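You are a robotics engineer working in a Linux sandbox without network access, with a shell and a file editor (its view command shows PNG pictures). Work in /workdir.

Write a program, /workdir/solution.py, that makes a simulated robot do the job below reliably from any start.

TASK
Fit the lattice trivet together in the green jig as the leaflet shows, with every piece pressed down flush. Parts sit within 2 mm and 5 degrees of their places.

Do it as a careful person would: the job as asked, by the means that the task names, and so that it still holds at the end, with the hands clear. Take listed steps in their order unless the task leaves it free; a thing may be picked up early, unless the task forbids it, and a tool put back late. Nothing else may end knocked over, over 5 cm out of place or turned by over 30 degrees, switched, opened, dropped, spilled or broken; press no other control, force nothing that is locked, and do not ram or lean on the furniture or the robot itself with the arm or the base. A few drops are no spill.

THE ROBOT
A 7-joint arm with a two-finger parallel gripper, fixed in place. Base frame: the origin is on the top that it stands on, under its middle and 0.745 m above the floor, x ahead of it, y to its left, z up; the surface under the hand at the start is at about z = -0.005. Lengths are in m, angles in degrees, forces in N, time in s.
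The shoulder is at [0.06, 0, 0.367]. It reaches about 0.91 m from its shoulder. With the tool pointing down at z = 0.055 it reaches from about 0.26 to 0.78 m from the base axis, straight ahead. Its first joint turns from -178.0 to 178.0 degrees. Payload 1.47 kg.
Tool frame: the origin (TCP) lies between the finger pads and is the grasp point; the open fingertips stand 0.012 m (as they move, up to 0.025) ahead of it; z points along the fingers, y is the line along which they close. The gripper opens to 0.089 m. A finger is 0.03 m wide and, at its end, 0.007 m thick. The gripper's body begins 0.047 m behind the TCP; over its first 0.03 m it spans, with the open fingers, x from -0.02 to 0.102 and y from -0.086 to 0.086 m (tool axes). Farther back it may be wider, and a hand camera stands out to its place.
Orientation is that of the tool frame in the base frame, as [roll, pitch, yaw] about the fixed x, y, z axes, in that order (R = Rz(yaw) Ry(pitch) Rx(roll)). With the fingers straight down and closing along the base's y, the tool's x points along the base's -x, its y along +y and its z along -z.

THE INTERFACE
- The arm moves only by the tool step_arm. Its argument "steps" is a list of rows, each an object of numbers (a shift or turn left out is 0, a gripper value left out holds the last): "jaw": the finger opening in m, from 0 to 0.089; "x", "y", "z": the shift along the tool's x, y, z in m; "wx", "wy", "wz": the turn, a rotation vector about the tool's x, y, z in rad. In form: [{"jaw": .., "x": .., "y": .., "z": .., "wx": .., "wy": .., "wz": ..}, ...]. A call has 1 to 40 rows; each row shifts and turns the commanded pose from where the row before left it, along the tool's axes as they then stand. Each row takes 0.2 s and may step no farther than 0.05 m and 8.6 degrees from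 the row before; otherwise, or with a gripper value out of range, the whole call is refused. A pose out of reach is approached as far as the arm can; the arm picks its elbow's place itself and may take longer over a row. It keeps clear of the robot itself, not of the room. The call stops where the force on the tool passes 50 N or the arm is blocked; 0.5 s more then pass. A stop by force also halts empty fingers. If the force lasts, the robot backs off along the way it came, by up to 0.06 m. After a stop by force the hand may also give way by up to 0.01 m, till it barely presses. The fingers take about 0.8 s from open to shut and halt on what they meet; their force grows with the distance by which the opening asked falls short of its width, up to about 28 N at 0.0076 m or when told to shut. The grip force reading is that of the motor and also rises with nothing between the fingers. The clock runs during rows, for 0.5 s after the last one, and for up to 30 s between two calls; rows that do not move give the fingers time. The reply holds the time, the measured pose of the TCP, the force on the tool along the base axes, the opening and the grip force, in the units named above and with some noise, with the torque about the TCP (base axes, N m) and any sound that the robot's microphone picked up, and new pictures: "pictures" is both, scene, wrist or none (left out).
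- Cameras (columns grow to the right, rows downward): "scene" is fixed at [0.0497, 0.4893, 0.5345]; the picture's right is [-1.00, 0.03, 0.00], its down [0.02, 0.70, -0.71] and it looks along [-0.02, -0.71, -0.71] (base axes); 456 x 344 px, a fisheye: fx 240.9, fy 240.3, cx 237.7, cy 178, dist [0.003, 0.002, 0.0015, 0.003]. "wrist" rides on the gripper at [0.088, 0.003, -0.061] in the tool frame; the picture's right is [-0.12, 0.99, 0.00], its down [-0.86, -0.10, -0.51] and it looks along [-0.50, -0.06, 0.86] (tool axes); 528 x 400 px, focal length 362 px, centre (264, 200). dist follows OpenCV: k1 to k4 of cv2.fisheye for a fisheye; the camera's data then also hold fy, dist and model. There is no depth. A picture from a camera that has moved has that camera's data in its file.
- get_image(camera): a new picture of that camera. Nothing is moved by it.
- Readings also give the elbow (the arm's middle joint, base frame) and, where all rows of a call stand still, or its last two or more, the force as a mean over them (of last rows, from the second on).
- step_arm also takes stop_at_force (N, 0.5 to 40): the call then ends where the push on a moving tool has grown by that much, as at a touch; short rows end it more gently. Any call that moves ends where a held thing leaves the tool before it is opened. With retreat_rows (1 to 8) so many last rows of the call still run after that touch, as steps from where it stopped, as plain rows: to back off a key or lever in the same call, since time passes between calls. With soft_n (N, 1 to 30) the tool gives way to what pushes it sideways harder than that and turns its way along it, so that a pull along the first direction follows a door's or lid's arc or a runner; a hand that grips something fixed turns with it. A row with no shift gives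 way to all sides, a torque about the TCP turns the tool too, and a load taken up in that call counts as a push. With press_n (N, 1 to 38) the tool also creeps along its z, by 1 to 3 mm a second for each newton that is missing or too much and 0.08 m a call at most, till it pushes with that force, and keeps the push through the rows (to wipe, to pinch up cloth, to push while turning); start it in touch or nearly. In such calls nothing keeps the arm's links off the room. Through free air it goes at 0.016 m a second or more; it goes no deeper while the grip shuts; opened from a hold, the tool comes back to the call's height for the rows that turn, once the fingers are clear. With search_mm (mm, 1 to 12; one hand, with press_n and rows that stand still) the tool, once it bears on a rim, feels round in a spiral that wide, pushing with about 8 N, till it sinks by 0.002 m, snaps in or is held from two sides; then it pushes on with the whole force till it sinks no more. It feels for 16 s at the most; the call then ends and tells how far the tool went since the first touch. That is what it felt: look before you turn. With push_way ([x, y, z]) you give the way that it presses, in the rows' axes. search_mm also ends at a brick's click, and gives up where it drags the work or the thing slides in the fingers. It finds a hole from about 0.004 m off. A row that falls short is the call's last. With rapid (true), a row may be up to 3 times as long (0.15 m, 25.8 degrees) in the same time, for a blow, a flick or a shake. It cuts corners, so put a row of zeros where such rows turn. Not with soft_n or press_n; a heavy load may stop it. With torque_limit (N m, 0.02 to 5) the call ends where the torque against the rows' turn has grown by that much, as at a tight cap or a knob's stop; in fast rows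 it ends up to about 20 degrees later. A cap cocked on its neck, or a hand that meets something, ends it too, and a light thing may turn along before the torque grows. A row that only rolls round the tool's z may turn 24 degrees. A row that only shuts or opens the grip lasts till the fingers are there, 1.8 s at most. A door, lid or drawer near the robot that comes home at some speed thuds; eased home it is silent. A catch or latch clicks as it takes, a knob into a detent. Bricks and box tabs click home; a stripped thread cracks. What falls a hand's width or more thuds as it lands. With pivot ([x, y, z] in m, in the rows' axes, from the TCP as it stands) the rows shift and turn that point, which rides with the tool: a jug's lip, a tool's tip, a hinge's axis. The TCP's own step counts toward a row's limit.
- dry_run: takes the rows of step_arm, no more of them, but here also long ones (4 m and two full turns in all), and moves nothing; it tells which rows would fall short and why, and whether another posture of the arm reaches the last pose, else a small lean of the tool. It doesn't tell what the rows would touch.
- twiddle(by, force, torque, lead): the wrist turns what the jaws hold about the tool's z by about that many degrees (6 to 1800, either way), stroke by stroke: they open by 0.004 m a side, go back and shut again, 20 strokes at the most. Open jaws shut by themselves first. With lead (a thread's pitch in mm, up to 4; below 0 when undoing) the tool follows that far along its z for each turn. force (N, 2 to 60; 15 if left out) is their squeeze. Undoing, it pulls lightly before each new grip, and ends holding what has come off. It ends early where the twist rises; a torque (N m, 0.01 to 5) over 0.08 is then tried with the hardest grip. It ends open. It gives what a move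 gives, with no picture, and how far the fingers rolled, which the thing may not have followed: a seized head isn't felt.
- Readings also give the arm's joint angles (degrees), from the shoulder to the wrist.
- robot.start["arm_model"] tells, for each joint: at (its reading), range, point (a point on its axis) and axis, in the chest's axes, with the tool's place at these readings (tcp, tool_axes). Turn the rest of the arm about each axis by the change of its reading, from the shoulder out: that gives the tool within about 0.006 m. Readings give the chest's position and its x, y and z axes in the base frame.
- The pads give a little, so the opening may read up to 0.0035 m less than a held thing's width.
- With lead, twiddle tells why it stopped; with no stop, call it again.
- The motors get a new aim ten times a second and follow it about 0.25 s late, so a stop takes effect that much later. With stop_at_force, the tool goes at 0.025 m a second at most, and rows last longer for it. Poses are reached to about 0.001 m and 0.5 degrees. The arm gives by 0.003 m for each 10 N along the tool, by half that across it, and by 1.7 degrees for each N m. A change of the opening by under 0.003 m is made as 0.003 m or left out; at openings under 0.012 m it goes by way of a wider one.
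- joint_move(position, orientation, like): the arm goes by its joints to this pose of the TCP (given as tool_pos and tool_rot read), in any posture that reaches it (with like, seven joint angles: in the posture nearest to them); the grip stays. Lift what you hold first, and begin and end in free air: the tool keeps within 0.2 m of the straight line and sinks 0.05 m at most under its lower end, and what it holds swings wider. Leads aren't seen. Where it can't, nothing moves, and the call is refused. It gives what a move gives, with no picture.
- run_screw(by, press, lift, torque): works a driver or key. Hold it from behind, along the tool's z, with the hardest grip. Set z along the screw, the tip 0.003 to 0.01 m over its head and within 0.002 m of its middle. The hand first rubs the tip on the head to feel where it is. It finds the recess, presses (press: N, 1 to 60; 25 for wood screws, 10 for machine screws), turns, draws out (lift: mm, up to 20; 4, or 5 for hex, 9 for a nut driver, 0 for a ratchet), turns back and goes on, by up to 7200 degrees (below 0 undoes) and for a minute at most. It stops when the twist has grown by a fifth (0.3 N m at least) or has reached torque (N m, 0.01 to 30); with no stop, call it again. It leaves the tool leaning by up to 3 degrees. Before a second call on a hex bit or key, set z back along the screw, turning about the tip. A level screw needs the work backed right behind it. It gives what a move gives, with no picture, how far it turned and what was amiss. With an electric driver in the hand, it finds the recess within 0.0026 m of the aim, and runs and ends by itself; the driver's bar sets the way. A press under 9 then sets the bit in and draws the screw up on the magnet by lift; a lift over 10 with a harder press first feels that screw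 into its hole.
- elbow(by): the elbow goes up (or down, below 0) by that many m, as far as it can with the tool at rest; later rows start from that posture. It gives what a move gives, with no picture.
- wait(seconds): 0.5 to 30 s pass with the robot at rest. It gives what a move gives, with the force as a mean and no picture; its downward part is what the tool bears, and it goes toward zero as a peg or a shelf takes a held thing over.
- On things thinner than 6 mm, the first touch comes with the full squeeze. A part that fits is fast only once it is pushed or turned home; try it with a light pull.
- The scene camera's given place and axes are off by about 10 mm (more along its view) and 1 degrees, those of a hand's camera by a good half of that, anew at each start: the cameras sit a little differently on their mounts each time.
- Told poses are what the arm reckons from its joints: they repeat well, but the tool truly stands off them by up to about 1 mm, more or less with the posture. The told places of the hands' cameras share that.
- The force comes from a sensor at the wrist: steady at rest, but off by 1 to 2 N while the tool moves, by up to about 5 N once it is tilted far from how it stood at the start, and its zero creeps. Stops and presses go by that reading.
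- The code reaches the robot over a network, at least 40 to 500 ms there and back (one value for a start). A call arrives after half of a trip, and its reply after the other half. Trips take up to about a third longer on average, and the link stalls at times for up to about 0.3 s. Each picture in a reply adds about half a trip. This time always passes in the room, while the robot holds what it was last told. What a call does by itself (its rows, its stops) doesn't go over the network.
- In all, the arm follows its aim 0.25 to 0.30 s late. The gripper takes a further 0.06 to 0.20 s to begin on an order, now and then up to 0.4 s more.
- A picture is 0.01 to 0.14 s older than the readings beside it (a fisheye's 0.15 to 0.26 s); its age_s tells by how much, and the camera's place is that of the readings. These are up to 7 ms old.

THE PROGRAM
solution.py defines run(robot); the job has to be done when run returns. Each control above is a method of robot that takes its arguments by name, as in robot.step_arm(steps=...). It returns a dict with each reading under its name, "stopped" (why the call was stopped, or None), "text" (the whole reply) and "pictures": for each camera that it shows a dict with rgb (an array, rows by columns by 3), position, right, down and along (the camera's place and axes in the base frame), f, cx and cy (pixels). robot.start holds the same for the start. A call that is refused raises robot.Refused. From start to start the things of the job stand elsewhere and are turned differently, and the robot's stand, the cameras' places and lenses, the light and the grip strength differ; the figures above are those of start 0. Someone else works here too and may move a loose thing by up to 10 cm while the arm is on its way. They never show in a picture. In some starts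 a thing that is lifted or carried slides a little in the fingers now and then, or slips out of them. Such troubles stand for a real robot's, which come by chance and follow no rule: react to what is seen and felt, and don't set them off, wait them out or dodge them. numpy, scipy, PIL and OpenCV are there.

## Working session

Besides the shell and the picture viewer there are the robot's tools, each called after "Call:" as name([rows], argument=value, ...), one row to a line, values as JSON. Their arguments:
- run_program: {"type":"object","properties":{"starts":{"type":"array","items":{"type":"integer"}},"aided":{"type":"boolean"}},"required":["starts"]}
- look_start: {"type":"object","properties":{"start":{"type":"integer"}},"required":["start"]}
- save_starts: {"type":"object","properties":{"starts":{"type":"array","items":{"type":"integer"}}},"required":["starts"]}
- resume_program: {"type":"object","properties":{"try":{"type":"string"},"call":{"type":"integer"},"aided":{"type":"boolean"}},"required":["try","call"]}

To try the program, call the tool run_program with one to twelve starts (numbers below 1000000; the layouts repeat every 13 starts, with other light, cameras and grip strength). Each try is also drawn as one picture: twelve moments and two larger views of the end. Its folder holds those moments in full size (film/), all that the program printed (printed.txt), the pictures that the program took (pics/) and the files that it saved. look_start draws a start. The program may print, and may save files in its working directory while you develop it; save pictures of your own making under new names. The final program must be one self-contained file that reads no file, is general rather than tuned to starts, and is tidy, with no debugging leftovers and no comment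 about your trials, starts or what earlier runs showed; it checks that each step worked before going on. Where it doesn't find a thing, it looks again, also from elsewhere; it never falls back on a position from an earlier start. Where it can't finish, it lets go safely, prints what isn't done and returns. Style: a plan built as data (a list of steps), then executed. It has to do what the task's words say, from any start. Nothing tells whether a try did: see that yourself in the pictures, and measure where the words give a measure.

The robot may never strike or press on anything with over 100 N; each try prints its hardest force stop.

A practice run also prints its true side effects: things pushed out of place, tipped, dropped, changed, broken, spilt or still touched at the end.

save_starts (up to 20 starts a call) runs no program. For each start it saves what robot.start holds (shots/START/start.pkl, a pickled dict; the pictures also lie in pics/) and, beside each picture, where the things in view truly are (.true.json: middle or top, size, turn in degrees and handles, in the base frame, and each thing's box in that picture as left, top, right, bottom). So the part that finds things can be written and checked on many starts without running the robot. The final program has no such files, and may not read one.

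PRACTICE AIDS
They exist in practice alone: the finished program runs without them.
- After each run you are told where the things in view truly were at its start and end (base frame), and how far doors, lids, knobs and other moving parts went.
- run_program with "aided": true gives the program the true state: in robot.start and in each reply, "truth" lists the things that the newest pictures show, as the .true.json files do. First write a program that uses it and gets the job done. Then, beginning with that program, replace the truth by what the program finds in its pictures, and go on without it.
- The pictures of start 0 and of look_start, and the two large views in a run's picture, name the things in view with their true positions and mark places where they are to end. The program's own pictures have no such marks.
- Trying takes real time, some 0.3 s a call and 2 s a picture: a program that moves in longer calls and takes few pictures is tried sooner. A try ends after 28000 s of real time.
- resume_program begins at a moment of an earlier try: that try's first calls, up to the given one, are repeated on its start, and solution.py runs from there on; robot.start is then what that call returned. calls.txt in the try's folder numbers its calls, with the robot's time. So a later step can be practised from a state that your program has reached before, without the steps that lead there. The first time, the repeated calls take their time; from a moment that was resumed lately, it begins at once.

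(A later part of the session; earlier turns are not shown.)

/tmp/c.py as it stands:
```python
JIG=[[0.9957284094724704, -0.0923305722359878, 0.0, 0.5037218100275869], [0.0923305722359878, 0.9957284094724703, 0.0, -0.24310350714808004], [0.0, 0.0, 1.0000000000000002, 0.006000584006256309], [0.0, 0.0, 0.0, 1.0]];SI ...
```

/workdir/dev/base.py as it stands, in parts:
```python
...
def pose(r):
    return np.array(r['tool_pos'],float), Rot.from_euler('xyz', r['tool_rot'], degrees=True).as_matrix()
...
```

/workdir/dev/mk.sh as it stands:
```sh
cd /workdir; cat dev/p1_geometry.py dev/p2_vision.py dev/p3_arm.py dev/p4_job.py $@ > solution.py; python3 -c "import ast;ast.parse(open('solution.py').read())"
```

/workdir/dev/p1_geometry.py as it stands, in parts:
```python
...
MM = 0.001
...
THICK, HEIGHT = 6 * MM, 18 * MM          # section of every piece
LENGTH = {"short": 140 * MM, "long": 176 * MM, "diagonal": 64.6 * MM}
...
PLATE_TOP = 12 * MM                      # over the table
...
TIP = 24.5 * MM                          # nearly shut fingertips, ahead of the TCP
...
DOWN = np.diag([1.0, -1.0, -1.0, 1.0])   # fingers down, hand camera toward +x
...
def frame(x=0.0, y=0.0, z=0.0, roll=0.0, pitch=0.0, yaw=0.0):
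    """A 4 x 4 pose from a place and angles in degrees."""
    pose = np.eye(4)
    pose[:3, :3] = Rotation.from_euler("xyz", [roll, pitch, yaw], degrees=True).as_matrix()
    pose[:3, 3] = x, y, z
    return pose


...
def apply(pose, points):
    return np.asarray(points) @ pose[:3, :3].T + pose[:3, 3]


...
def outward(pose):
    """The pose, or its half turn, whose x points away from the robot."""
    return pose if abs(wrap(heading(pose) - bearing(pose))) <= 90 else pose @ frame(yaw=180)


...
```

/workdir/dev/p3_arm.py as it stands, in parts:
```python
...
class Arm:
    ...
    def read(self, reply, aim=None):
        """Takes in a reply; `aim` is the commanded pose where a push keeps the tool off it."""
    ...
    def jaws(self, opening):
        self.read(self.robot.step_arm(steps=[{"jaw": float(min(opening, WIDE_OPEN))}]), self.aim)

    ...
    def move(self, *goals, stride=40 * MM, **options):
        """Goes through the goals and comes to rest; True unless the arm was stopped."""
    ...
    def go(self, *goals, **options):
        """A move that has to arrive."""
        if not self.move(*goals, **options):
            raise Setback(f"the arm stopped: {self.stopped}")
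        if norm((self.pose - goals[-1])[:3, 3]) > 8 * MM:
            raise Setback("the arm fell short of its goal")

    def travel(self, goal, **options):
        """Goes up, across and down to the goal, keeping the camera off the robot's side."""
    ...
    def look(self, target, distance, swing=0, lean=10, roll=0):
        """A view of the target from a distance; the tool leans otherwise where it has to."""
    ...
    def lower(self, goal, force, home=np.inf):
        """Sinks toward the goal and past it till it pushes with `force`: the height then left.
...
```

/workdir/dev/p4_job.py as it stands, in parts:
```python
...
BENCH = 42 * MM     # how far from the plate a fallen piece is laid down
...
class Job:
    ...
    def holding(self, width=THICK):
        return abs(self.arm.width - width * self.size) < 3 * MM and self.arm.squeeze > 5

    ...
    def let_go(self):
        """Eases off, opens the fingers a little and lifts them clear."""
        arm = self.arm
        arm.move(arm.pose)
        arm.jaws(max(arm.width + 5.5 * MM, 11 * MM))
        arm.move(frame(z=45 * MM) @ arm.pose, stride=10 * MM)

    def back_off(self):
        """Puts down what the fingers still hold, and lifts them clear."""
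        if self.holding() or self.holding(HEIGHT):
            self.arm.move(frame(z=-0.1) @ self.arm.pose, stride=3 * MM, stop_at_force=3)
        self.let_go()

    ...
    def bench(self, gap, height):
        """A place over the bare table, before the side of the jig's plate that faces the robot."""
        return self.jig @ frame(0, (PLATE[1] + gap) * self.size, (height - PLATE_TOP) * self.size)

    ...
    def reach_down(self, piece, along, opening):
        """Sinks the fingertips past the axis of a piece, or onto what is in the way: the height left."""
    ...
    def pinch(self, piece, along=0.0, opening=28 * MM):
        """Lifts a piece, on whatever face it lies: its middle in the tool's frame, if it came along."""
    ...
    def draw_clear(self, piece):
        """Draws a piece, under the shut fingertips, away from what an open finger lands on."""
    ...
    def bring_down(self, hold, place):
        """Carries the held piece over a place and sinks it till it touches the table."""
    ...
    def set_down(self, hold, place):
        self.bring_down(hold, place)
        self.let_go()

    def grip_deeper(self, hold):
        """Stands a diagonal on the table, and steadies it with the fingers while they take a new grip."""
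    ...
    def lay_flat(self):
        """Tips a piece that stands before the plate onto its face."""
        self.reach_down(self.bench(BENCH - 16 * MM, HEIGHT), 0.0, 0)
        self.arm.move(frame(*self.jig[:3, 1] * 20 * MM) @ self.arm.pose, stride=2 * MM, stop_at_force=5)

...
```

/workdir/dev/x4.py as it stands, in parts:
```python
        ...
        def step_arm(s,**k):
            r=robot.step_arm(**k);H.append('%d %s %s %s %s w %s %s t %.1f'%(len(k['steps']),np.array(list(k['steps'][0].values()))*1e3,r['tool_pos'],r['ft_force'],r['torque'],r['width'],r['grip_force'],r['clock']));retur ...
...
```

```bash
cd /workdir; awk '/===== diagonal 1/,0' runs/066_start213/out.txt | grep -v "^ view\|measure upright" | head -48 | cut -c1-190; grep "jig True" runs/066_start213/out.txt
```

```text
===== diagonal 1 call 391
  measure hover diagonal [ 0.5   0.88  0.01  0.   -0.17] sup 0.93 ends 0.81 n 76 TRUE [-0.  -0.2  0.5] yaw -0 tilt 0
  hold [-0.18  0.   17.  ] [180.  -0.   0.] w 0.0058 20.6 call 430
   INJECT 0.44186495401434467 call 431
diagonal 1: the arm stopped: injected drop
  measure seated diagonal [-0.27  0.31  0.28 -0.04  0.04] sup 0.29 ends 1.00 n 76 TRUE [-70.5 130.2  -8.5] yaw -36 tilt 88
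  stray (array([-118.78,   17.51,   -1.85]), array([  0.  , -22.16,   9.06]), 'TRUE [ 1.6 -0.1  1.5] yaw 0 tilt 88')
  lower reach_down 2 left 2.5 off [ 0.08 -0.87] F [-1.33  1.93  9.2 ] T [ 0.06 -0.06  0.01] call 465
  pinch (array([-0.29, -0.99, 27.25]), array([180.  ,  21.86,   0.24])) w 0.0173 call 468
  lower bring_down 2 left 3.1 off [ 0.8  -0.07] F [-1.32  0.76  2.6 ] T [-0.   -0.02  0.  ] call 477
  lower reach_down 2 left -4.1 off [ 0.83 -0.99] F [-0.2   0.02  0.4 ] T [-0.01 -0.04 -0.01] call 487
  lower lean_up 2 left 3.6 off [-0.08  1.02] F [-1.05 -0.38  3.9 ] T [-0.16 -0.08 -0.04] call 492
  lower lean_up 2 left 7.4 off [0.07 0.6 ] F [-1.46 -0.43  4.7 ] T [-0.16 -0.14 -0.03] call 496
  lower lean_up 2 left 7.0 off [-0.04  0.51] F [-1.57 -1.32  4.5 ] T [-0.11 -0.14 -0.04] call 500
diagonal 1: the fingers didn't get hold of the piece
  measure seated diagonal [-0.49 -0.11  0.36 -0.04 -0.08] sup 0.28 ends 1.00 n 76 TRUE [ 91.2 126.2 -17.7] yaw -45 tilt 90
  stray (array([ -1.63, 125.11,  -6.51]), array([-0.  ,  8.74,  3.33]), 'TRUE [ 1.9  3.6 -2. ] yaw -3 tilt 90')
  lower reach_down 2 left -4.3 off [ 0.87 -0.32] F [-1.16  0.91  3.1 ] T [-0.04 -0.03  0.02] call 536
  pinch (array([-0.7 , -0.37, 21.31]), array([-179.8 ,   -8.54,   -0.66])) w 0.0173 call 539
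  lower bring_down 2 left 7.6 off [ 0.54 -0.54] F [-0.2   0.93  2.8 ] T [-0.11  0.06 -0.02] call 544
  lower reach_down 2 left -4.3 off [-0.08 -0.18] F [-0.52 -0.14  0.3 ] T [ 0.   -0.08  0.  ] call 555
  lower lean_up 2 left 3.1 off [0.08 0.7 ] F [-1.17 -0.57  3.6 ] T [0.16 0.01 0.03] call 560
  lower lean_up 2 left 7.6 off [0.12 0.19] F [-1.21 -0.87  2.4 ] T [ 0.08 -0.07  0.02] call 563
  lower lean_up 2 left 6.6 off [0.19 0.78] F [-1.44 -1.14  4.5 ] T [ 0.04 -0.03  0.01] call 567
diagonal 1: the fingers didn't get hold of the piece
  measure seated diagonal [-0.24  0.19  0.26 -0.03 -0.04] sup 0.29 ends 1.00 n 76 TRUE [ 91.6 125.1 -17.6] yaw -47 tilt 90
  stray (array([ -0.88, 125.71,  -6.49]), array([-0.  ,  8.29,  2.01]), 'TRUE [ 2.   2.9 -2. ] yaw -4 tilt 90')
  lower reach_down 2 left -4.1 off [0.57 0.27] F [-0.24  0.44  2.3 ] T [-0.03  0.03  0.01] call 604
  pinch (array([-0.46,  0.15, 20.69]), array([-179.9 ,   -8.29,   -0.02])) w 0.0173 call 607
  lower bring_down 2 left 7.3 off [ 0.05 -0.46] F [-1.15  1.34  5.5 ] T [-0.08  0.13 -0.04] call 614
  lower reach_down 2 left -4.8 off [0.57 0.25] F [-0.23 -0.28  0.4 ] T [ 0.02 -0.03  0.  ] call 625
  lower lean_up 2 left 4.1 off [0.17 0.58] F [-0.25 -2.09  5.6 ] T [-0.04 -0.06 -0.06] call 630
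  lower lean_up 2 left 7.7 off [0.11 0.09] F [-1.11 -0.76  2.5 ] T [ 0.06 -0.05  0.03] call 633
  lower lean_up 2 left 6.2 off [0.05 0.4 ] F [-1.69 -1.29  4.5 ] T [-0.03 -0.03  0.02] call 637
diagonal 1: the fingers didn't get hold of the piece
  measure seated diagonal [-0.3   0.02  0.26 -0.03 -0.19] sup 0.29 ends 1.00 n 76 TRUE [ 92.2 126.1 -17.6] yaw -44 tilt 90
  stray (array([ -0.77, 125.16,  -6.87]), array([-0.  ,  7.44,  4.21]), 'TRUE [ 2.2  4.4 -1.7] yaw -4 tilt 90')
  lower reach_down 2 left -3.7 off [-0.47 -0.12] F [-1.99  1.3   5.2 ] T [0.05 0.02 0.01] call 674
  pinch (array([ 0.59, -0.  , 21.67]), array([-179.7 ,   -7.54,   -0.05])) w 0.0173 call 677
  lower bring_down 2 left 6.9 off [-0.24 -0.25] F [-0.42  0.75  3.1 ] T [-0.07  0.11 -0.02] call 683
  lower reach_down 2 left -4.9 off [-0.25  0.14] F [-0.82 -0.11  0.5 ] T [-0.   -0.12 -0.01] call 694
  lower lean_up 2 left 4.1 off [-0.03  0.61] F [-0.77 -1.42  4.7 ] T [0.01 0.07 0.  ] call 699
  lower lean_up 2 left 7.1 off [-0.14  0.52] F [-1.56 -1.33  5.5 ] T [-0.22  0.04 -0.02] call 703
  lower lean_up 2 left 6.9 off [0.05 0.4 ] F [-2.01  0.03  4.3 ] T [-0.15 -0.   -0.05] call 707
diagonal 1: the fingers didn't get hold of the piece
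  measure seated diagonal [-0.35 -0.22  0.24 -0.03 -0.05] sup 0.26 ends 1.00 n 76 TRUE [ 92.5 126.1 -17.6] yaw -45 tilt 90
  stray (array([ -0.24, 126.33,  -6.72]), array([-0.  ,  7.78,  2.62]), 'TRUE [ 1.5  3.3 -1.9] yaw -2 tilt 90')
  lower reach_down 2 left -4.1 off [-0.12  0.08] F [-1.32  1.23  4.5 ] T [-0.02  0.08 -0.02] call 741
  jig True (array([ 499.09, -328.93,    6.8 ]), np.float64(6.59733862632682)) 0.9431249406849016 [-4.86 -3.12 -1.86] [-0.17  0.48 -0.22]
```

```bash
cd /workdir && awk '/===== diagonal 4/,0' runs/066_start214/out.txt | head -42 | cut -c1-190; echo; awk '/===== diagonal 1/,/===== diagonal 2/' runs/066_start214/out.txt | grep "seated\|press \|stray\|^diag" | cut -c1-190
```

```text
===== diagonal 4 call 1159
 view 112 call 1164 t 2115.5 [-68.8, 0.8, -7.4, 144.0, -0.7, 25.2, 2.6]
  measure upright diagonal [-3.57  0.48  0.02  0.   -1.32] sup 0.23 ends 0.17 n 71 TRUE [ 18.1   6.8 -16.5] yaw 12 tilt 90
  measure upright diagonal [ 2.26  4.56  0.04  0.   -5.65] sup 0.42 ends 0.12 n 76 TRUE [ 58.3 111.2 -16.6] yaw -75 tilt 90
 view 113 call 1169 t 2123.1 [-29.7, 16.2, -0.1, 96.6, -1.0, 47.3, 3.0]
 view 114 call 1174 t 2132.0 [-63.3, -35.9, -1.0, 147.3, -2.2, 53.8, 5.7]
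 view 115 call 1179 t 2140.9 [-103.1, 21.1, 14.6, 116.7, -9.7, 33.0, 8.5]
  measure upright diagonal [-0.    0.01 -0.01  0.    0.57] sup 0.37 ends 0.00 n 67 TRUE [ 12.7  19.3 -16.5] yaw -6 tilt 90
diagonal 4: the camera couldn't be brought where it was needed
 view 116 call 1187 t 2155.3 [-78.5, 0.7, 2.2, 144.0, -0.8, 25.3, 2.9]
  measure upright diagonal [-3.88 -3.84  0.02  0.    1.6 ] sup 0.32 ends 0.31 n 76 TRUE [ 20.3  10.6 -16.5] yaw 9 tilt 90
  measure upright diagonal [-0.69  2.46 -0.01  0.   -1.42] sup 0.36 ends 0.38 n 76 TRUE [138.3 247.6 -16.5] yaw -80 tilt 90
  measure upright diagonal [ 1.23  4.62  0.05  0.   -1.76] sup 0.42 ends 0.12 n 76 TRUE [ 58.8 111.4 -16.6] yaw -75 tilt 90
 view 117 call 1192 t 2162.9 [-28.2, 15.9, -1.7, 97.1, -0.7, 46.8, 3.0]
 view 118 call 1197 t 2172.0 [-63.1, -35.9, -1.0, 147.3, -2.5, 53.6, 6.0]
diagonal 4: the camera couldn't be brought where it was needed
 view 119 call 1205 t 2187.8 [-73.4, 0.8, -2.9, 143.8, -0.7, 25.4, 2.6]
  measure upright diagonal [-3.49  1.07  0.02  0.   -2.49] sup 0.23 ends 0.27 n 70 TRUE [ 17.9   6.6 -16.6] yaw 13 tilt 90
  measure upright diagonal [-1.71  4.    0.04  0.    0.25] sup 0.43 ends 0.19 n 76 TRUE [ 60.2 111.5 -16.6] yaw -75 tilt 90
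  measure upright diagonal [-0.67  2.57 -0.01  0.    0.14] sup 0.33 ends 0.44 n 76 TRUE [136.3 248.5 -16.5] yaw -79 tilt 90
 view 120 call 1210 t 2195.5 [-29.1, 16.2, -0.7, 96.5, -1.0, 47.5, 3.1]
 view 121 call 1215 t 2204.6 [-63.2, -36.0, -1.0, 147.4, -2.3, 53.5, 6.1]
diagonal 4: the camera couldn't be brought where it was needed
 view 122 call 1224 t 2221.3 [-72.5, 0.7, -3.8, 144.0, -0.5, 25.3, 2.6]
  measure upright diagonal [-3.6  -3.58  0.04  0.    2.32] sup 0.36 ends 0.38 n 76 TRUE [ 20.2  10.1 -16.6] yaw 9 tilt 90
  measure upright diagonal [-0.31  2.48 -0.02  0.   -1.35] sup 0.33 ends 0.38 n 76 TRUE [138.2 247.4 -16.5] yaw -80 tilt 90
  measure upright diagonal [-0.35  4.07  0.04  0.   -1.86] sup 0.42 ends 0.12 n 76 TRUE [ 58.8 111.6 -16.6] yaw -75 tilt 90
 view 123 call 1229 t 2228.9 [-29.0, 16.1, -0.8, 96.7, -0.7, 47.3, 2.9]
 view 124 call 1233 t 2238.2 [-63.1, -35.8, -0.9, 147.3, -2.4, 53.7, 6.2]
 view 125 call 1237 t 2245.2 [-22.1, -32.8, 0.2, 147.1, -1.9, 45.7, 5.5]
 view 126 call 1242 t 2254.2 [-43.7, 36.3, -0.9, 66.2, -0.3, 57.7, 2.1]
 view 127 call 1247 t 2262.0 [-28.7, 43.5, -0.7, 79.0, 0.1, 47.3, 1.5]
  measure upright diagonal [ 3.41  0.38 -0.    0.    0.19] sup 0.03 ends 0.12 n 76 TRUE [-258.4  -55.4    2.5] yaw 55 tilt 0
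  measure upright diagonal [-0.91  4.86  0.06  0.   -0.68] sup 0.45 ends 0.25 n 76 TRUE [-220.1   56.3    2.4] yaw -70 tilt 180
  measure upright diagonal [-3.72 -4.48  0.05  0.    1.46] sup 0.44 ends 0.15 n 73 TRUE [-285.5  -51.7    2.4] yaw 56 tilt 0
 view 128 call 1252 t 2269.1 [-24.5, 41.9, -9.0, 82.1, 1.8, 47.7, 26.0]
  measure upright diagonal [ 0.38  4.19  0.04  0.   -0.75] sup 0.42 ends 0.12 n 76 TRUE [-235.7   56.9    2.4] yaw -70 tilt 180
 view 129 call 1257 t 2276.5 [-73.4, -9.1, -0.8, 127.0, -1.5, 42.1, 4.0]
diagonal 4: no such piece was found
 view 130 call 1264 t 2288.9 [-71.4, 0.7, -4.8, 144.1, -0.9, 25.1, 3.0]
  measure upright diagonal [ 0.13  0.32 -0.    0.   -0.62] sup 0.20 ends 0.12 n 76 TRUE [ 14.5   6.7 -16.5] yaw 12 tilt 90
  measure upright diagonal [-0.58  2.61 -0.01  0.    0.23] sup 0.33 ends 0.38 n 76 TRUE [136.6 248.3 -16.5] yaw -79 tilt 90

diagonal 1: the arm stopped: injected drop
  measure seated diagonal [ 0.52  0.02  0.52 -0.08  0.27] sup 0.38 ends 1.00 n 76 TRUE [  68.9 -156.   -19.2] yaw 48 tilt 90
  stray (array([-132.01,   34.01,   -5.24]), array([  0.  ,  -0.16, -88.25]), 'TRUE [ 0.8 -0.5 -4. ] yaw 1 tilt 90')
diagonal 1: the fingers found no hold where the piece lay
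  measure seated diagonal [ 0.47  0.11  0.48 -0.09  0.04] sup 0.49 ends 1.00 n 76 TRUE [  72.8 -159.8  -19.2] yaw 47 tilt 90
  press 20 -18.6 call 555
diagonal 1: its top is -18.6 mm off flush
  measure seated diagonal [ 0.31 -0.17  0.61 -0.1  -0.1 ] sup 0.46 ends 1.00 n 76 TRUE [  73.4 -159.3  -19.4] yaw 47 tilt 90
  press 20 -18.8 call 568
diagonal 1: its top is -18.8 mm off flush
  measure seated diagonal [ 0.36 -0.03  0.34 -0.06 -0.19] sup 0.46 ends 1.00 n 76 TRUE [  73.6 -159.3  -19. ] yaw 47 tilt 90
  press 20 -18.7 call 581
diagonal 1: its top is -18.7 mm off flush
  measure seated diagonal [ 0.43  0.33  0.48 -0.08 -0.12] sup 0.39 ends 1.00 n 76 TRUE [  73.3 -159.8  -19.2] yaw 47 tilt 90
  stray (array([-135.21,   33.57,   -5.16]), array([ -0.  ,   1.22, -88.13]), 'TRUE [-0.1 -2.4 -4. ] yaw 0 tilt 90')
diagonal 1: the fingers found no hold where the piece lay
  measure seated diagonal [ 0.22 -0.04  0.68 -0.11  0.07] sup 0.41 ends 1.00 n 76 TRUE [  72.1 -157.6  -19.4] yaw 46 tilt 90
  stray (array([-207.06,   43.69,    5.43]), array([  0.  , -21.6 , -12.63]), 'TRUE [ 9.8 -0.1 -1.3] yaw 13 tilt 20')
  measure seated diagonal [-1.82  0.56  0.11 -0.06  0.41] sup 0.71 ends 0.88 n 66 TRUE [2.3 0.7 0.3] yaw -0 tilt 0
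  press 20 -0.1 call 767
  measure seated diagonal [-0.36  0.65 -0.57  0.06 -0.28] sup 0.87 ends 0.88 n 76 TRUE [0.8 0.6 1. ] yaw 0 tilt 0
```

```bash
cd /workdir && sed -n '488,506p' runs/066_start213/calls.txt | cut -c1-200; cat dev/mkx.sh; for s in 206 215; do echo $s; grep "jig True" runs/066_start$s/out.txt | cut -c1-100;  grep -B7 "couldn't be stood" runs/066_start$s/out.txt | grep -v "lower lean_up\|^ view" | cut -c1-150;  grep -A12 "couldn't be stood" runs/066_start$s/out.txt | grep stray; done
```

```text
488 657.5 s step_arm
489 658.3 s step_arm
490 659.1 s step_arm
491 659.9 s step_arm
492 660.7 s step_arm
493 662.1 s step_arm
494 663.4 s step_arm
495 664.2 s step_arm
496 665.0 s step_arm
497 666.4 s step_arm
498 667.5 s step_arm
499 668.3 s step_arm
500 669.1 s step_arm
501 670.5 s step_arm
502 671.5 s step_arm
503 673.0 s step_arm
504 674.0 s step_arm
505 676.2 s step_arm
506 677.8 s step_arm
# mkx.sh RUN xfile "conf"
cd /workdir; python3 -c "
import pickle;D=pickle.load(open('runs/$1/log.pkl','rb'));print('JIG=',D['jig'].tolist(),';SIZE=',D['size'],';ERR=',D['error'].tolist(),';$3',sep='')" > /tmp/c.py; sh dev/mk.sh $2 /tmp/c.py
206
  jig True (array([ 499.21, -321.49,    8.4 ]), np.float64(6.784836822458691)) 1.0171159616449157 [ 
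  lower reach_down 2 left -4.1 off [0.3  0.52] F [-0.02 -0.2   0.6 ] T [ 0.04 -0.02  0.02] call 641
  lower bring_down 2 left 1.7 off [-0.18 -0.31] F [0.58 1.44 3.  ] T [ 0.02  0.28 -0.15] call 666
  lower reach_down 2 left -0.3 off [ 0.16 -0.22] F [-1.65  0.5   5.2 ] T [-0.06 -0.    0.02] call 676
  pinch False w 0.0 call 679
diagonal 2: the piece couldn't be stood on edge
--
  lower bring_down 2 left 2.0 off [-0.02  1.13] F [0.82 0.1  6.1 ] T [ 0.11  0.48 -0.03] call 1257
  lower reach_down 2 left -0.3 off [ 0.37 -0.15] F [-0.49  1.77  4.8 ] T [-0.23 -0.21  0.02] call 1267
   !! 1269 stopped in row 1: the force on the tool passed its limit at 50 N (the readings are from after the stop); the c
  pinch False w 0.0137 call 1274
diagonal 4: the piece couldn't be stood on edge
  stray (array([  0.51, 112.78,  -6.58]), array([-0.  ,  4.71,  0.93]), 'TRUE [ 2.   1.2 -2.7] yaw -4 tilt 90')
  stray (array([  3.55, 118.04,  -5.32]), array([ -0.  ,  -0.19, -11.27]), 'TRUE [ 1.8  5.  -4.1] yaw -6 tilt 90')
215
  jig True (array([618.03,  69.15,   4.8 ]), np.float64(40.01379272387251)) 0.9302554670792018 [ 3.2
  lower reach_down 2 left -4.6 off [ 0.13 -0.47] F [-0.19 -0.23  0.5 ] T [ 0.02 -0.02  0.  ] call 592
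  lower bring_down 2 left 2.5 off [-0.3   0.63] F [-0.18 -0.37  2.8 ] T [-0.05  0.04  0.07] call 616
  lower reach_down 2 left -0.1 off [ 0.57 -0.07] F [-1.99  0.89  4.7 ] T [-0.06  0.05 -0.03] call 626
  pinch False w 0.0 call 629
diagonal 1: the piece couldn't be stood on edge
--
  lower reach_down 2 left -4.0 off [-0.73  0.38] F [-0.04 -0.36  0.8 ] T [ 0.04  0.   -0.01] call 773
  lower bring_down 2 left 5.0 off [0.13 0.65] F [ 0.44 -0.42  7.  ] T [-0.22  0.51 -0.06] call 795
  lower reach_down 2 left -0.1 off [-0.01 -0.76] F [-0.16 -0.65  4.5 ] T [-0.06 -0.   -0.01] call 805
  pinch False w 0.0 call 808
diagonal 1: the piece couldn't be stood on edge
--
  lower reach_down 2 left -4.9 off [-0.49  0.04] F [ 0.15 -0.13  0.7 ] T [-0.01  0.02 -0.02] call 1440
  lower bring_down 2 left 3.6 off [-0.51  0.15] F [ 0.53 -0.45  2.7 ] T [-0.01  0.33  0.06] call 1463
  lower reach_down 2 left -0.2 off [-0.43 -0.02] F [-2.11  0.6   5.2 ] T [-0.04  0.07 -0.05] call 1473
  pinch False w 0.0 call 1476
diagonal 3: the piece couldn't be stood on edge
--
  lower reach_down 2 left -5.5 off [-0.2  -0.85] F [-0.22  0.05  1.  ] T [-0.04 -0.05 -0.01] call 1626
  lower bring_down 2 left 3.5 off [-0.37  0.46] F [-0.26 -0.86  4.6 ] T [0.01 0.5  0.1 ] call 1649
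  lower reach_down 2 left -0.1 off [-0.02 -0.62] F [-2.07  0.96  5.4 ] T [-0.11  0.09 -0.03] call 1659
  pinch False w 0.0 call 1662
diagonal 3: the piece couldn't be stood on edge
  stray (array([  0.15, 100.97,  -8.55]), array([-0.  ,  2.83, -0.06]), 'TRUE [ 1.6 -0.8 -0.2] yaw 0 tilt 90')
  stray (array([  3.67, 103.38,  -8.35]), array([-0.  ,  4.48,  0.99]), 'TRUE [ 1.2  3.4 -0.4] yaw -1 tilt 90')
  stray (array([  1.04, 104.83,  -7.2 ]), array([-0.  ,  6.59,  1.85]), 'TRUE [ 1.1  1.7 -1.5] yaw -2 tilt 90')
  stray (array([ -0.27, 102.27,  -5.82]), array([-0.  ,  8.53,  2.71]), 'TRUE [ 1.5  1.3 -2.8] yaw -3 tilt 90')
```

```bash
cd /workdir && sed -n '474,484p' runs/066_start213/calls.txt; for r in 063 064 065; do echo $r; cat runs/${r}_start207/printed.txt | cut -c1-200; done; sh dev/mkx.sh 066_start213 dev/x20.py 'TRIALS=[("roll",1.5),("roll",1.5),("roll",0.7),("roll",0.7),("roll",2.5)]'
```

```text
474 633.7 s step_arm
475 634.5 s step_arm
476 635.3 s step_arm
477 636.1 s step_arm
478 637.5 s step_arm
479 638.8 s step_arm
480 641.0 s step_arm
481 642.4 s step_arm
482 644.0 s step_arm
483 648.0 s step_arm
484 653.4 s step_arm
063
1.5 z 1.2 n 3 lost [] [ -18.9 -117.    26.8] 86
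1.5 z 1.8 n 8 lost [7] [ -18.9 -117.    26.8] 86
2.0 z 2.3 n 7 lost [8] [ -18.9 -117.    26.8] 86
2.0 z 1.6 n 8 lost [7] [ -18.9 -117.    26.8] 86
1.0 z 0.6 n 3 lost [] [ -18.9 -117.    26.8] 86
1.0 z 0.8 n 3 lost [] [ -18.9 -117.    26.8] 86
2.5 z 2.5 n 7 lost [6] [ -18.9 -117.    26.8] 86
2.5 z 2.5 n 8 lost [8] [ -18.9 -117.    26.8] 86
1.5 z 1.3 n 8 lost [6] [ -18.9 -117.    26.8] 86
2.0 z 3.4 n 12 lost [3] [ -18.9 -117.    26.8] 86
064
0.06375929371290709
6 3 6 68
  shut [-216.    30.8   18.8] 0 in tool [5.6 2.6] w 60.7 1
   the fingers didn't get hold of the piece
6 3 6 68
  shut [ 1.7 39.8  2.8] 90 in tool [-5.1 17.8] w 64.0 17
  down [2.6 6.5 9.8] 22 in tool [-5.5 16.8] w 64.0 16
  open [2.5 5.5 8.8] 30 in tool [-6.1 18.1] w 69.6 0
7 1.5 6 68
  shut [-0.2 41.   2.8] 90 in tool [-7.1 17.8] w 64.0 14
  down [0.7 6.7 8.8] 22 in tool [-9.9 17.6] w 64.0 27
  open [0.6 5.7 8.8] 31 in tool [-9.6 18.5] w 69.6 0
7 8 6 68
  shut [ 3.  42.7  4.8] 90 in tool [-7.  16.5] w 63.6 27
   the arm stopped: stopped in row 6: the held thing left the tool; the c
7 3 5 74
  shut [ 0.8 40.9  2.8] 90 in tool [-6.7 17.7] w 63.6 18
  down [ 2.5  5.5 16.8] 17 in tool [-7.8 17.2] w 63.6 18
  open [ 0.5 15.8  2.8] 90 in tool [-24.   11.2] w 68.8 0
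7 3 7 74
  shut [ 1.8 40.8  2.8] 90 in tool [-6.2 17.7] w 64.0 18
  down [ 2.7  7.5 18.8] 163 in tool [-5.8 16.9] w 64.0 17
  open [ 1.1 11.7  8.8] 180 in tool [-16.6  15.8] w 70.1 0
065
0.06375929371290709
lean 7 [2.5 4.6 8.8] 21 OK 0
lean 7 [1.5 4.6 8.8] 159 OK 180
lean 7 [1.5 4.6 8.8] 21 OK 0
lean 7 [4.5 5.4 8.8] 158 OK 180
Traceback (most recent call last):
  File "solution.py", line 1117, in run
    flat=self.holding(HEIGHT);self.set_down(hold,self.bench(BENCH,THICK/2 if flat else HEIGHT/2))
                              ~~~~~~~~~~~~~^^^^^^^^^^^^^^^^^^^^^^^^^^^^^^^^^^^^^^^^^^^^^^^^^^^^^^
  File "solution.py", line 964, in set_down
    self.bring_down(hold, place)
    ~~~~~~~~~~~~~~~^^^^^^^^^^^^^
  File "solution.py", line 960, in bring_down
    arm.travel(frame(z=10 * MM) @ goal, stride=20 * MM)
    ~~~~~~~~~~^^^^^^^^^^^^^^^^^^^^^^^^^^^^^^^^^^^^^^^^^
  File "solution.py", line 508, in travel
    self.go(*way, goal, **options)
    ~~~~~~~^^^^^^^^^^^^^^^^^^^^^^^
  File "solution.py", line 495, in go
    raise Setback(f"the arm stopped: {self.stopped}")
<run_path>.Setback: the arm stopped: stopped in row 6: the held thing left the tool; the commanded pose is now the measured one
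```

Call:
resume_program(try="066_start213", call=505, aided=true)

```text
start 213: the program ran to its end; ended at 1335 s after 458 calls; force stops 1, the hardest at 56 N; side effects: none; picture: runs/067_start213/film.png
truly, at the start (base frame, m): short trivet strip middle [0.602, -0.087, 0.014], turned -157.0 degrees; long trivet strip middle [0.729, -0.268, 0.014], turned 3.0 degrees; short trivet strip middle [0.608, -0.131, 0.014], turned -157.0 degrees; long trivet strip middle [0.732, -0.311, 0.014], turned 3.0 degrees; short trivet strip middle [0.635, -0.165, 0.014], turned -157.0 degrees; long trivet strip middle [0.734, -0.353, 0.014], turned 3.0 degrees; pale diagonal middle [0.248, -0.259, 0.014], turned -4.0 degrees; pale diagonal middle [0.244, -0.301, 0.014], turned -4.0 degrees; pale diagonal middle [0.241, -0.344, 0.014], turned -4.0 degrees; pale diagonal middle [0.238, -0.386, 0.014], turned -4.0 degrees; diagonal holder middle [0.243, -0.323, 0.003], turned 176.0 degrees; worn sleeve middle [0.076, -0.309, 0.033], turned 175.0 degrees; leaflet middle [0.427, -0.55, 0.126], turned -177.0 degrees
truly, at the end (base frame, m): short trivet strip middle [0.449, -0.334, 0.015], turned 96.0 degrees; long trivet strip middle [0.498, -0.329, 0.015], turned 6.0 degrees; short trivet strip middle [0.498, -0.329, 0.015], turned 96.0 degrees; long trivet strip middle [0.504, -0.378, 0.015], turned 6.0 degrees; short trivet strip middle [0.547, -0.324, 0.015], turned 96.0 degrees; long trivet strip middle [0.493, -0.28, 0.015], turned 6.0 degrees; pale diagonal middle [0.478, -0.203, -0.002], turned -15.0 degrees; pale diagonal middle [0.244, -0.301, 0.014], turned -4.0 degrees; pale diagonal middle [0.241, -0.344, 0.014], turned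 -4.0 degrees; pale diagonal middle [0.238, -0.386, 0.014], turned -4.0 degrees; short strip holder middle [0.618, -0.126, 0.003], turned -157.0 degrees; long strip holder middle [0.732, -0.311, 0.003], turned -177.0 degrees; diagonal holder middle [0.243, -0.323, 0.003], turned 176.0 degrees; leaflet middle [0.427, -0.55, 0.126], turned -177.0 degrees; worn sleeve middle [0.076, -0.309, 0.033], turned 175.0 degrees
0.06092587116824463
roll 1.5 z 1.7 n 11 lost [9] [ 2.9 13.7  2.5] 90
roll 1.5 z 1.8 n 12 lost [10] [-2.5 19.4  2.5] 90
roll 0.7 z 1.2 n 11 lost [11] [2.5 9.8 2.5] 90
roll 0.7 z 0.0 n 12 lost [10] [ 0.5 10.   2.5] 90
roll 2.5 z 3.1 n 14 lost [10] [-6.5 37.   2.5] 90
```

```bash
cd /workdir && grep -H "held thing left\|slipped" runs/*/printed.txt | sed 's/runs\///; s/\/printed.txt//' | cut -c1-60 | awk -F: '{split($1,a,"_"); k=a[2]":"$2; c[k]++} END{for(k in c) print k, c[k]}' | sort -V | head -80; echo; ls -d runs/0[3-6]* | sed 's/.*_start//' | sort -un | wc -l
```

```text
start1:long strip 1 1
start4:short strip 2 1
start4:short strip 3 2
start7:short strip 1 2
start7:short strip 2 1
start7:short strip 3 1
start8:diagonal 3 3
start8:short strip 1 2
start107:short strip 2 1
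start107:short strip 3 1
start115:long strip 2 1
start121:diagonal 3 1
start126:short strip 3 1
start129:short strip 3 3
start134:long strip 3 1
start134:short strip 2 1
start207:diagonal 1 1
start207:diagonal 2 2
start207:short strip 2 1
start207:   the arm stopped 1
start207:<run_path>.Setback 1
start210:diagonal 3 1
start211:diagonal 2 1
start211:diagonal 4 2
start215:diagonal 1 1
start1300:short strip 2 2
start1307:long strip 2 1
start1307:long strip 3 1
start2604:short strip 3 1

62
```

```bash
cd /workdir && cat > dev/x21.py <<'E'

def run(robot):
    np.set_printoptions(suppress=True,precision=1,linewidth=200)
    robot.start['pictures']=robot.get_image(camera='wrist')['pictures']
    job=Job(robot);arm=job.arm;job.jig=np.array(JIG);job.size=SIZE;arm.mount_error=np.array(ERR)
    B=job.bench(0,0);self=job;length=LENGTH["diagonal"]
    def get():
        T=[t for t in robot.get_image(camera='wrist')['truth'] if t['name']=="pale diagonal"]
        return min(T,key=lambda t:norm(t['centre']-job.bench(BENCH,0)[:3,3])) if T else dict(centre=np.zeros(3))
    def st(n):
        t=get();print(' ',n,apply(inv(B),t['centre'])*1e3,t.get('tilt'),end='')
    ok=False
    for HOW,H0 in TRIALS:
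      print(HOW,H0,end='')
      try:
        for k in range(3):
            arm.look(B,0.3);t=get();p=outward(frame(*t['centre'],yaw=t['yaw']))
            hold=self.pinch(p)
            if hold is None: self.draw_clear(p);self.let_go();continue
            flat=self.holding(HEIGHT)
            if flat and HOW=="ledge": break
            self.set_down(hold,self.bench(BENCH,THICK/2 if flat else HEIGHT/2))
            if flat: break
            self.lay_flat();self.let_go()
        if HOW=="ledge":
            self.bring_down(hold,self.bench(HEIGHT/2-H0*MM,PLATE_TOP+THICK/2))
            arm.move(arm.pose);arm.jaws(arm.width+4.5*MM);print(' F',arm.force,end='');arm.move(frame(z=45*MM)@arm.pose,stride=10*MM)
            st('toppled')
            tips = self.bench(BENCH, 0) @ frame(z=TIP) @ DOWN
            arm.jaws(0)
            arm.travel(frame(z=30 * MM) @ tips)
            arm.go(frame(z=3 * MM) @ tips, stride=6 * MM)
            arm.read(robot.step_arm(steps=[{}] * 24, press_n=4, push_way=[0, 1, 0]))
            print(' y %.1f'%((inv(B)@arm.pose)[1,3]*1e3),end='')
            arm.move(arm.pose@frame(y=-3*MM),arm.pose@frame(y=-3*MM,z=-30*MM),stride=5*MM)
        else:
            self.reach_down(self.bench(BENCH - 6 * MM, 0) @ frame(yaw=-90), 0.0, length * self.size + 18 * MM)
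            for lift, room in ((3 * MM, 10 * MM), (3 * MM, 3 * MM), (0.3 * MM, -2 * MM)):
                arm.lower(frame(z=-8 * MM) @ arm.pose, 2)
                arm.move(frame(z=lift) @ arm.pose)
                arm.jaws(length * self.size + room);print(' w %.1f %.0f'%(arm.width*1e3,arm.squeeze),end='')
            hold = inv(arm.pose) @ self.bench(BENCH, THICK / 2) if self.holding(length) else None
            self.bring_down(hold, self.bench(9*MM, HEIGHT / 2) @ frame(roll=-69))
            arm.move(frame(*self.jig[:3, 1] * -H0 * MM) @ arm.pose, stride=MM)
            self.let_go()
        st('up')
        hold = self.pinch(self.bench(THICK / 2, 13 * MM), opening=18 * MM)
        if self.holding():
            self.set_down(self.grip_deeper(hold @ frame(z=-4 * MM)), self.bench(BENCH, HEIGHT / 2));print(' OK',get().get('tilt'),end='');self.lay_flat();self.let_go()
      except Setback as e: print('  ',str(e)[:70],end='');self.back_off()
      print()
E
sh dev/mkx.sh 066_start213 dev/x21.py 'TRIALS=[("lean",7),("ledge",6),("ledge",6),("ledge",7),("ledge",7),("ledge",5),("ledge",5),("ledge",8)]'
```

```text
(no output)
```

Call:
resume_program(try="066_start213", call=505, aided=true)

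```text
start 213: the program ran to its end; ended at 1509 s after 580 calls; force stops 0; side effects: none; picture: runs/068_start213/film.png
truly, at the start (base frame, m): short trivet strip middle [0.602, -0.087, 0.014], turned -157.0 degrees; long trivet strip middle [0.729, -0.268, 0.014], turned 3.0 degrees; short trivet strip middle [0.608, -0.131, 0.014], turned -157.0 degrees; long trivet strip middle [0.732, -0.311, 0.014], turned 3.0 degrees; short trivet strip middle [0.635, -0.165, 0.014], turned -157.0 degrees; long trivet strip middle [0.734, -0.353, 0.014], turned 3.0 degrees; pale diagonal middle [0.248, -0.259, 0.014], turned -4.0 degrees; pale diagonal middle [0.244, -0.301, 0.014], turned -4.0 degrees; pale diagonal middle [0.241, -0.344, 0.014], turned -4.0 degrees; pale diagonal middle [0.238, -0.386, 0.014], turned -4.0 degrees; diagonal holder middle [0.243, -0.323, 0.003], turned 176.0 degrees; worn sleeve middle [0.076, -0.309, 0.033], turned 175.0 degrees; leaflet middle [0.427, -0.55, 0.126], turned -177.0 degrees
truly, at the end (base frame, m): short trivet strip middle [0.45, -0.335, 0.015], turned 96.0 degrees; long trivet strip middle [0.499, -0.329, 0.015], turned 7.0 degrees; short trivet strip middle [0.499, -0.329, 0.015], turned 96.0 degrees; long trivet strip middle [0.504, -0.378, 0.015], turned 6.0 degrees; short trivet strip middle [0.547, -0.324, 0.015], turned 96.0 degrees; long trivet strip middle [0.493, -0.28, 0.015], turned 6.0 degrees; pale diagonal middle [0.489, -0.245, 0.01], turned 6.0 degrees; pale diagonal middle [0.244, -0.301, 0.014], turned -4.0 degrees; pale diagonal middle [0.241, -0.344, 0.014], turned -4.0 degrees; pale diagonal middle [0.238, -0.386, 0.014], turned -4.0 degrees; short strip holder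 middle [0.618, -0.126, 0.003], turned -157.0 degrees; long strip holder middle [0.732, -0.311, 0.003], turned -177.0 degrees; diagonal holder middle [0.243, -0.323, 0.003], turned 176.0 degrees; leaflet middle [0.427, -0.55, 0.126], turned -177.0 degrees; worn sleeve middle [0.076, -0.309, 0.033], turned 175.0 degrees
lean 7   the arm stopped: stopped in row 6: the held thing left the tool; the c
ledge 6 F [ 0.   2.2 -0.1]  toppled [1.2 7.9 8.5] 0 y 20.4  up [0.9 4.9 8.5] 0 OK 0
ledge 6 F [-0.8  2.5  0.2]  toppled [0.9 4.9 8.5] 159 y 20.4  up [-458.   293.6    4.5] None OK 90
ledge 7 F [-0.5  2.2  0.4]  toppled [1.3 8.9 8.5] 180 y 20.5  up [2.  5.8 8.5] 180 OK None
ledge 7 F [ 0.1  1.9 -0.2]  toppled [2.5 9.8 8.5] 0 y 20.6  up [2.1 6.8 8.5] 0 OK 0
ledge 5 F [-0.3  1.9 -0.2]  toppled [-0.1  5.   8.5] 161 y 20.5  up [0.9 4.9 8.5] 163 OK 90
ledge 5 F [-0.4  1.8  1.2]  toppled [2.  5.8 8.5] 156 y 20.2  up [-458.   293.6    4.5] None OK 180
ledge 8 F [-0.3  1.6  0.6]  toppled [-0.6  1.1 14.5] 90 y 16.0  up [-0.4 -6.  14.5] 90
```

```bash
cd /workdir && cat > dev/x22.py <<'E'

def run(robot):
    np.set_printoptions(suppress=True,precision=1,linewidth=200)
    robot.start['pictures']=robot.get_image(camera='wrist')['pictures']
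    job=Job(robot);arm=job.arm;job.jig=np.array(JIG);job.size=SIZE;arm.mount_error=np.array(ERR)
    B=job.bench(0,0);self=job
    def get():
        T=[t for t in robot.get_image(camera='wrist')['truth'] if KIND in t['name'] and 'holder' not in t['name']]
        return min(T,key=lambda t:norm(t['centre']-job.bench(BENCH,0)[:3,3])) if T else dict(centre=B[:3,3],yaw=0)
    def st(n):
        t=get();print(' ',n,apply(inv(B),t['centre'])*1e3,t.get('tilt'),end='')
    for H0 in TRIALS:
      print(H0,end='')
      try:
        for k in range(3):
            arm.look(B,0.4);t=get();p=outward(frame(*t['centre'],yaw=t['yaw']))
            hold=self.pinch(p)
            if hold is None: self.draw_clear(p);self.let_go();continue
            flat=self.holding(HEIGHT)
            if flat: break
            self.set_down(hold,self.bench(BENCH,HEIGHT/2))
            self.lay_flat();self.let_go()
        self.bring_down(hold,self.bench(HEIGHT/2-H0*MM,PLATE_TOP+THICK/2))
        self.let_go()
        st('toppled')
        hold = self.pinch(self.bench(7*MM, 13 * MM), opening=24 * MM)
        print(' w %.1f'%(arm.width*1e3),end='')
        if self.holding():
            hold=hold @ frame(z=-4 * MM)
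            if DEEP: hold=self.grip_deeper(hold);print(' w %.1f'%(arm.width*1e3),end='');st('deep')
            self.set_down(hold, self.bench(BENCH, HEIGHT / 2));st('OK');self.lay_flat();self.let_go()
      except Setback as e: print('  ',str(e)[:70],end='');self.back_off()
      print()
E
sh dev/mkx.sh 066_start213 dev/x22.py 'KIND="diagonal";DEEP=0;TRIALS=[6,6,6,5,5,5,4,4,7,7]'; grep -n "INJECT\|stray\|=====\|jig True" runs/059_start20[0-3]/out.txt | cut -c6-170 | head -50
```

```text
059_start200/out.txt:17:  jig True (array([ 497.78, -329.27,    6.6 ]), np.float64(6.4551583826944805)) 0.9447961530976395 [ 2.62  1.39 -8.41] [ 0.22 -0.1   0.07]
059_start200/out.txt:18:===== short strip 1 call 31
059_start200/out.txt:31:   INJECT 0.9430857662263958 call 63
059_start200/out.txt:41:  stray (array([-41.6 ,  -5.91,  13.62]), array([ -0.  ,   2.3 , -74.51]), 'TRUE [-4.5  1.7  0.6] yaw 0 tilt 0')
059_start200/out.txt:60:===== short strip 2 call 151
059_start200/out.txt:80:===== short strip 3 call 208
059_start200/out.txt:89:   INJECT 0.00698685415611533 call 235
059_start200/out.txt:99:  stray (array([148.77, 131.87,   0.28]), array([ 0.  , -0.53, 35.77]), 'TRUE [8.3 1.3 7. ] yaw -0 tilt 90')
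059_start200/out.txt:132:===== long strip 1 call 423
059_start200/out.txt:144:   INJECT 0.4186628065218896 call 456
059_start200/out.txt:154:  stray (array([135.93,  12.17,  10.6 ]), array([-0.  ,  5.14, -3.84]), 'TRUE [-16.1   3.6   7.4] yaw 1 tilt 5')
059_start200/out.txt:177:===== long strip 2 call 559
059_start200/out.txt:197:===== long strip 3 call 623
059_start200/out.txt:206:   INJECT 0.8497543832954106 call 651
059_start200/out.txt:214:  stray (array([ 0.89, 49.01,  9.97]), array([ 0.  , -0.48, -0.02]), 'TRUE [-0.1  0.5  5.4] yaw -0 tilt 24')
059_start201/out.txt:17:  jig True (array([ 366.12, -382.49,    3.2 ]), np.float64(-6.346392773298059)) 1.047449662228982 [ 3.49 -3.41  6.75] [ 0.1  -0.12 -0.08]
059_start201/out.txt:18:===== short strip 1 call 29
059_start201/out.txt:30:   INJECT 0.3898122825766904 call 59
059_start201/out.txt:40:  stray (array([107.24,  88.59,  10.46]), array([  0.  ,   0.26, -25.1 ]), 'TRUE [-14.1   1.1   0.3] yaw 0 tilt 0')
059_start201/out.txt:62:===== short strip 2 call 151
059_start201/out.txt:82:===== short strip 3 call 204
059_start201/out.txt:91:   INJECT 0.6827383515264606 call 231
059_start201/out.txt:100:  stray (array([125.59,  33.02,   3.09]), array([  0.  ,  11.29, -33.38]), 'TRUE [-5.3  1.9  1.7] yaw -0 tilt 97')
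059_start201/out.txt:126:===== long strip 1 call 373
059_start201/out.txt:145:   INJECT 0.9575507390947269 call 421
059_start201/out.txt:155:  stray (array([-8.81, -1.52, 14.7 ]), array([ 0.  , -1.38,  2.11]), 'TRUE [9.9 0.8 4.9] yaw 0 tilt 0')
059_start201/out.txt:179:===== long strip 2 call 530
059_start201/out.txt:199:===== long strip 3 call 592
059_start201/out.txt:208:   INJECT 0.6601021712719284 call 620
059_start201/out.txt:216:  stray (array([77.81, 10.78, 19.66]), array([  0.  ,   7.  , -17.98]), 'TRUE [-3.5  2.4  4.7] yaw 0 tilt 16')
059_start202/out.txt:19:  jig True (array([618.08,  68.35,   4.3 ]), np.float64(39.950590825420086)) 0.9291388308427204 [ 1.19 -1.   -3.17] [ 0.27 -0.38 -0.69]
059_start202/out.txt:20:===== short strip 1 call 37
059_start202/out.txt:32:   INJECT 0.07865005693607197 call 67
059_start202/out.txt:43:  stray (array([ 87.17, 132.38,  -9.15]), array([  0.  ,  -0.23, -20.61]), 'TRUE [-0.8  0.5  0.9] yaw -0 tilt 90')
059_start202/out.txt:69:===== short strip 2 call 209
059_start202/out.txt:89:===== short strip 3 call 265
059_start202/out.txt:98:   INJECT 0.4268053403302835 call 292
059_start202/out.txt:107:  stray (array([106.41, 141.04,  -2.17]), array([  0.  ,  -0.14, -58.28]), 'TRUE [ 2.4 -1.1 -0.1] yaw 0 tilt 0')
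059_start202/out.txt:126:===== long strip 1 call 388
059_start202/out.txt:137:   INJECT 0.24536619365881218 call 418
059_start202/out.txt:146:  stray (array([204.08, -35.24,   9.96]), array([  0.  ,   1.83, -19.77]), 'TRUE [ 23.6 -19.7  -2.5] yaw -6 tilt 0')
059_start202/out.txt:183:===== long strip 2 call 569
059_start202/out.txt:217:===== long strip 3 call 666
059_start202/out.txt:226:   INJECT 0.3028537667236906 call 693
059_start202/out.txt:235:  stray (array([164.17, -63.02,   1.8 ]), array([  0.  ,   0.79, -18.87]), 'TRUE [-22.    2.6   5.6] yaw 1 tilt 90')
059_start203/out.txt:19:  jig True (array([ 520.  , -307.86,    7.3 ]), np.float64(6.871527671984644)) 0.9821613491677542 [ 3.7  -2.22 -2.78] [-0.4   0.24 -0.8 ]
059_start203/out.txt:20:===== short strip 1 call 38
059_start203/out.txt:32:   INJECT 0.6656360545828378 call 70
059_start203/out.txt:43:  stray (array([22.99, 55.  ,  6.97]), array([  0.  ,   3.44, -71.97]), 'TRUE [ 6.5 -1.1  2.1] yaw -1 tilt 89')
059_start203/out.txt:71:===== short strip 2 call 212
```

Call:
resume_program(try="066_start213", call=505, aided=true)

```text
start 213: the program ran to its end; ended at 1624 s after 663 calls; force stops 1, the hardest at 50 N; side effects: none; picture: runs/069_start213/film.png
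truly, at the start (base frame, m): short trivet strip middle [0.602, -0.087, 0.014], turned -157.0 degrees; long trivet strip middle [0.729, -0.268, 0.014], turned 3.0 degrees; short trivet strip middle [0.608, -0.131, 0.014], turned -157.0 degrees; long trivet strip middle [0.732, -0.311, 0.014], turned 3.0 degrees; short trivet strip middle [0.635, -0.165, 0.014], turned -157.0 degrees; long trivet strip middle [0.734, -0.353, 0.014], turned 3.0 degrees; pale diagonal middle [0.248, -0.259, 0.014], turned -4.0 degrees; pale diagonal middle [0.244, -0.301, 0.014], turned -4.0 degrees; pale diagonal middle [0.241, -0.344, 0.014], turned -4.0 degrees; pale diagonal middle [0.238, -0.386, 0.014], turned -4.0 degrees; diagonal holder middle [0.243, -0.323, 0.003], turned 176.0 degrees; worn sleeve middle [0.076, -0.309, 0.033], turned 175.0 degrees; leaflet middle [0.427, -0.55, 0.126], turned -177.0 degrees
truly, at the end (base frame, m): short trivet strip middle [0.45, -0.335, 0.015], turned 96.0 degrees; long trivet strip middle [0.499, -0.329, 0.015], turned 6.0 degrees; short trivet strip middle [0.499, -0.33, 0.015], turned 96.0 degrees; long trivet strip middle [0.504, -0.378, 0.015], turned 6.0 degrees; short trivet strip middle [0.548, -0.324, 0.015], turned 96.0 degrees; long trivet strip middle [0.493, -0.28, 0.015], turned 6.0 degrees; pale diagonal middle [0.484, -0.192, -0.002], turned 7.0 degrees; pale diagonal middle [0.244, -0.301, 0.014], turned -4.0 degrees; pale diagonal middle [0.241, -0.344, 0.014], turned -4.0 degrees; pale diagonal middle [0.238, -0.386, 0.014], turned -4.0 degrees; short strip holder middle [0.618, -0.126, 0.003], turned -157.0 degrees; diagonal holder middle [0.243, -0.323, 0.003], turned 176.0 degrees; long strip holder middle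 [0.732, -0.311, 0.003], turned -177.0 degrees; leaflet middle [0.427, -0.55, 0.126], turned -177.0 degrees; worn sleeve middle [0.076, -0.309, 0.033], turned 175.0 degrees
6  toppled [1.3 8.9 8.5] 0 w 6.1  OK [ 1.2 42.1  8.5] 0
6  toppled [0.1 7.  8.5] 180 w 6.1  OK [0. 0. 0.] None
6  toppled [1.3 8.9 8.5] 0 w 6.1  OK [ 0.9 40.1  8.5] 0
5  toppled [2.3 8.8 8.5] 180 w 5.8  OK [0. 0. 0.] None
5  toppled [1.5 9.9 8.5] 0 w 6.1  OK [ 1.  41.1  8.5] 0
5  toppled [1.9 4.8 8.5] 162 w 6.1  OK [ 1.9 40.   8.5] 180
4   the arm stopped: stopped in row 9: the held thing left the tool; the c
4  toppled [-0.9  7.1  7.5] 142 w 0.0
7  toppled [0. 0. 0.] None w 6.1  OK [ 1.  41.1  8.5] 180
7  toppled [-0.8  8.1  8.5] 0 w 5.8  OK [-0.1 40.3  8.5] 0
```

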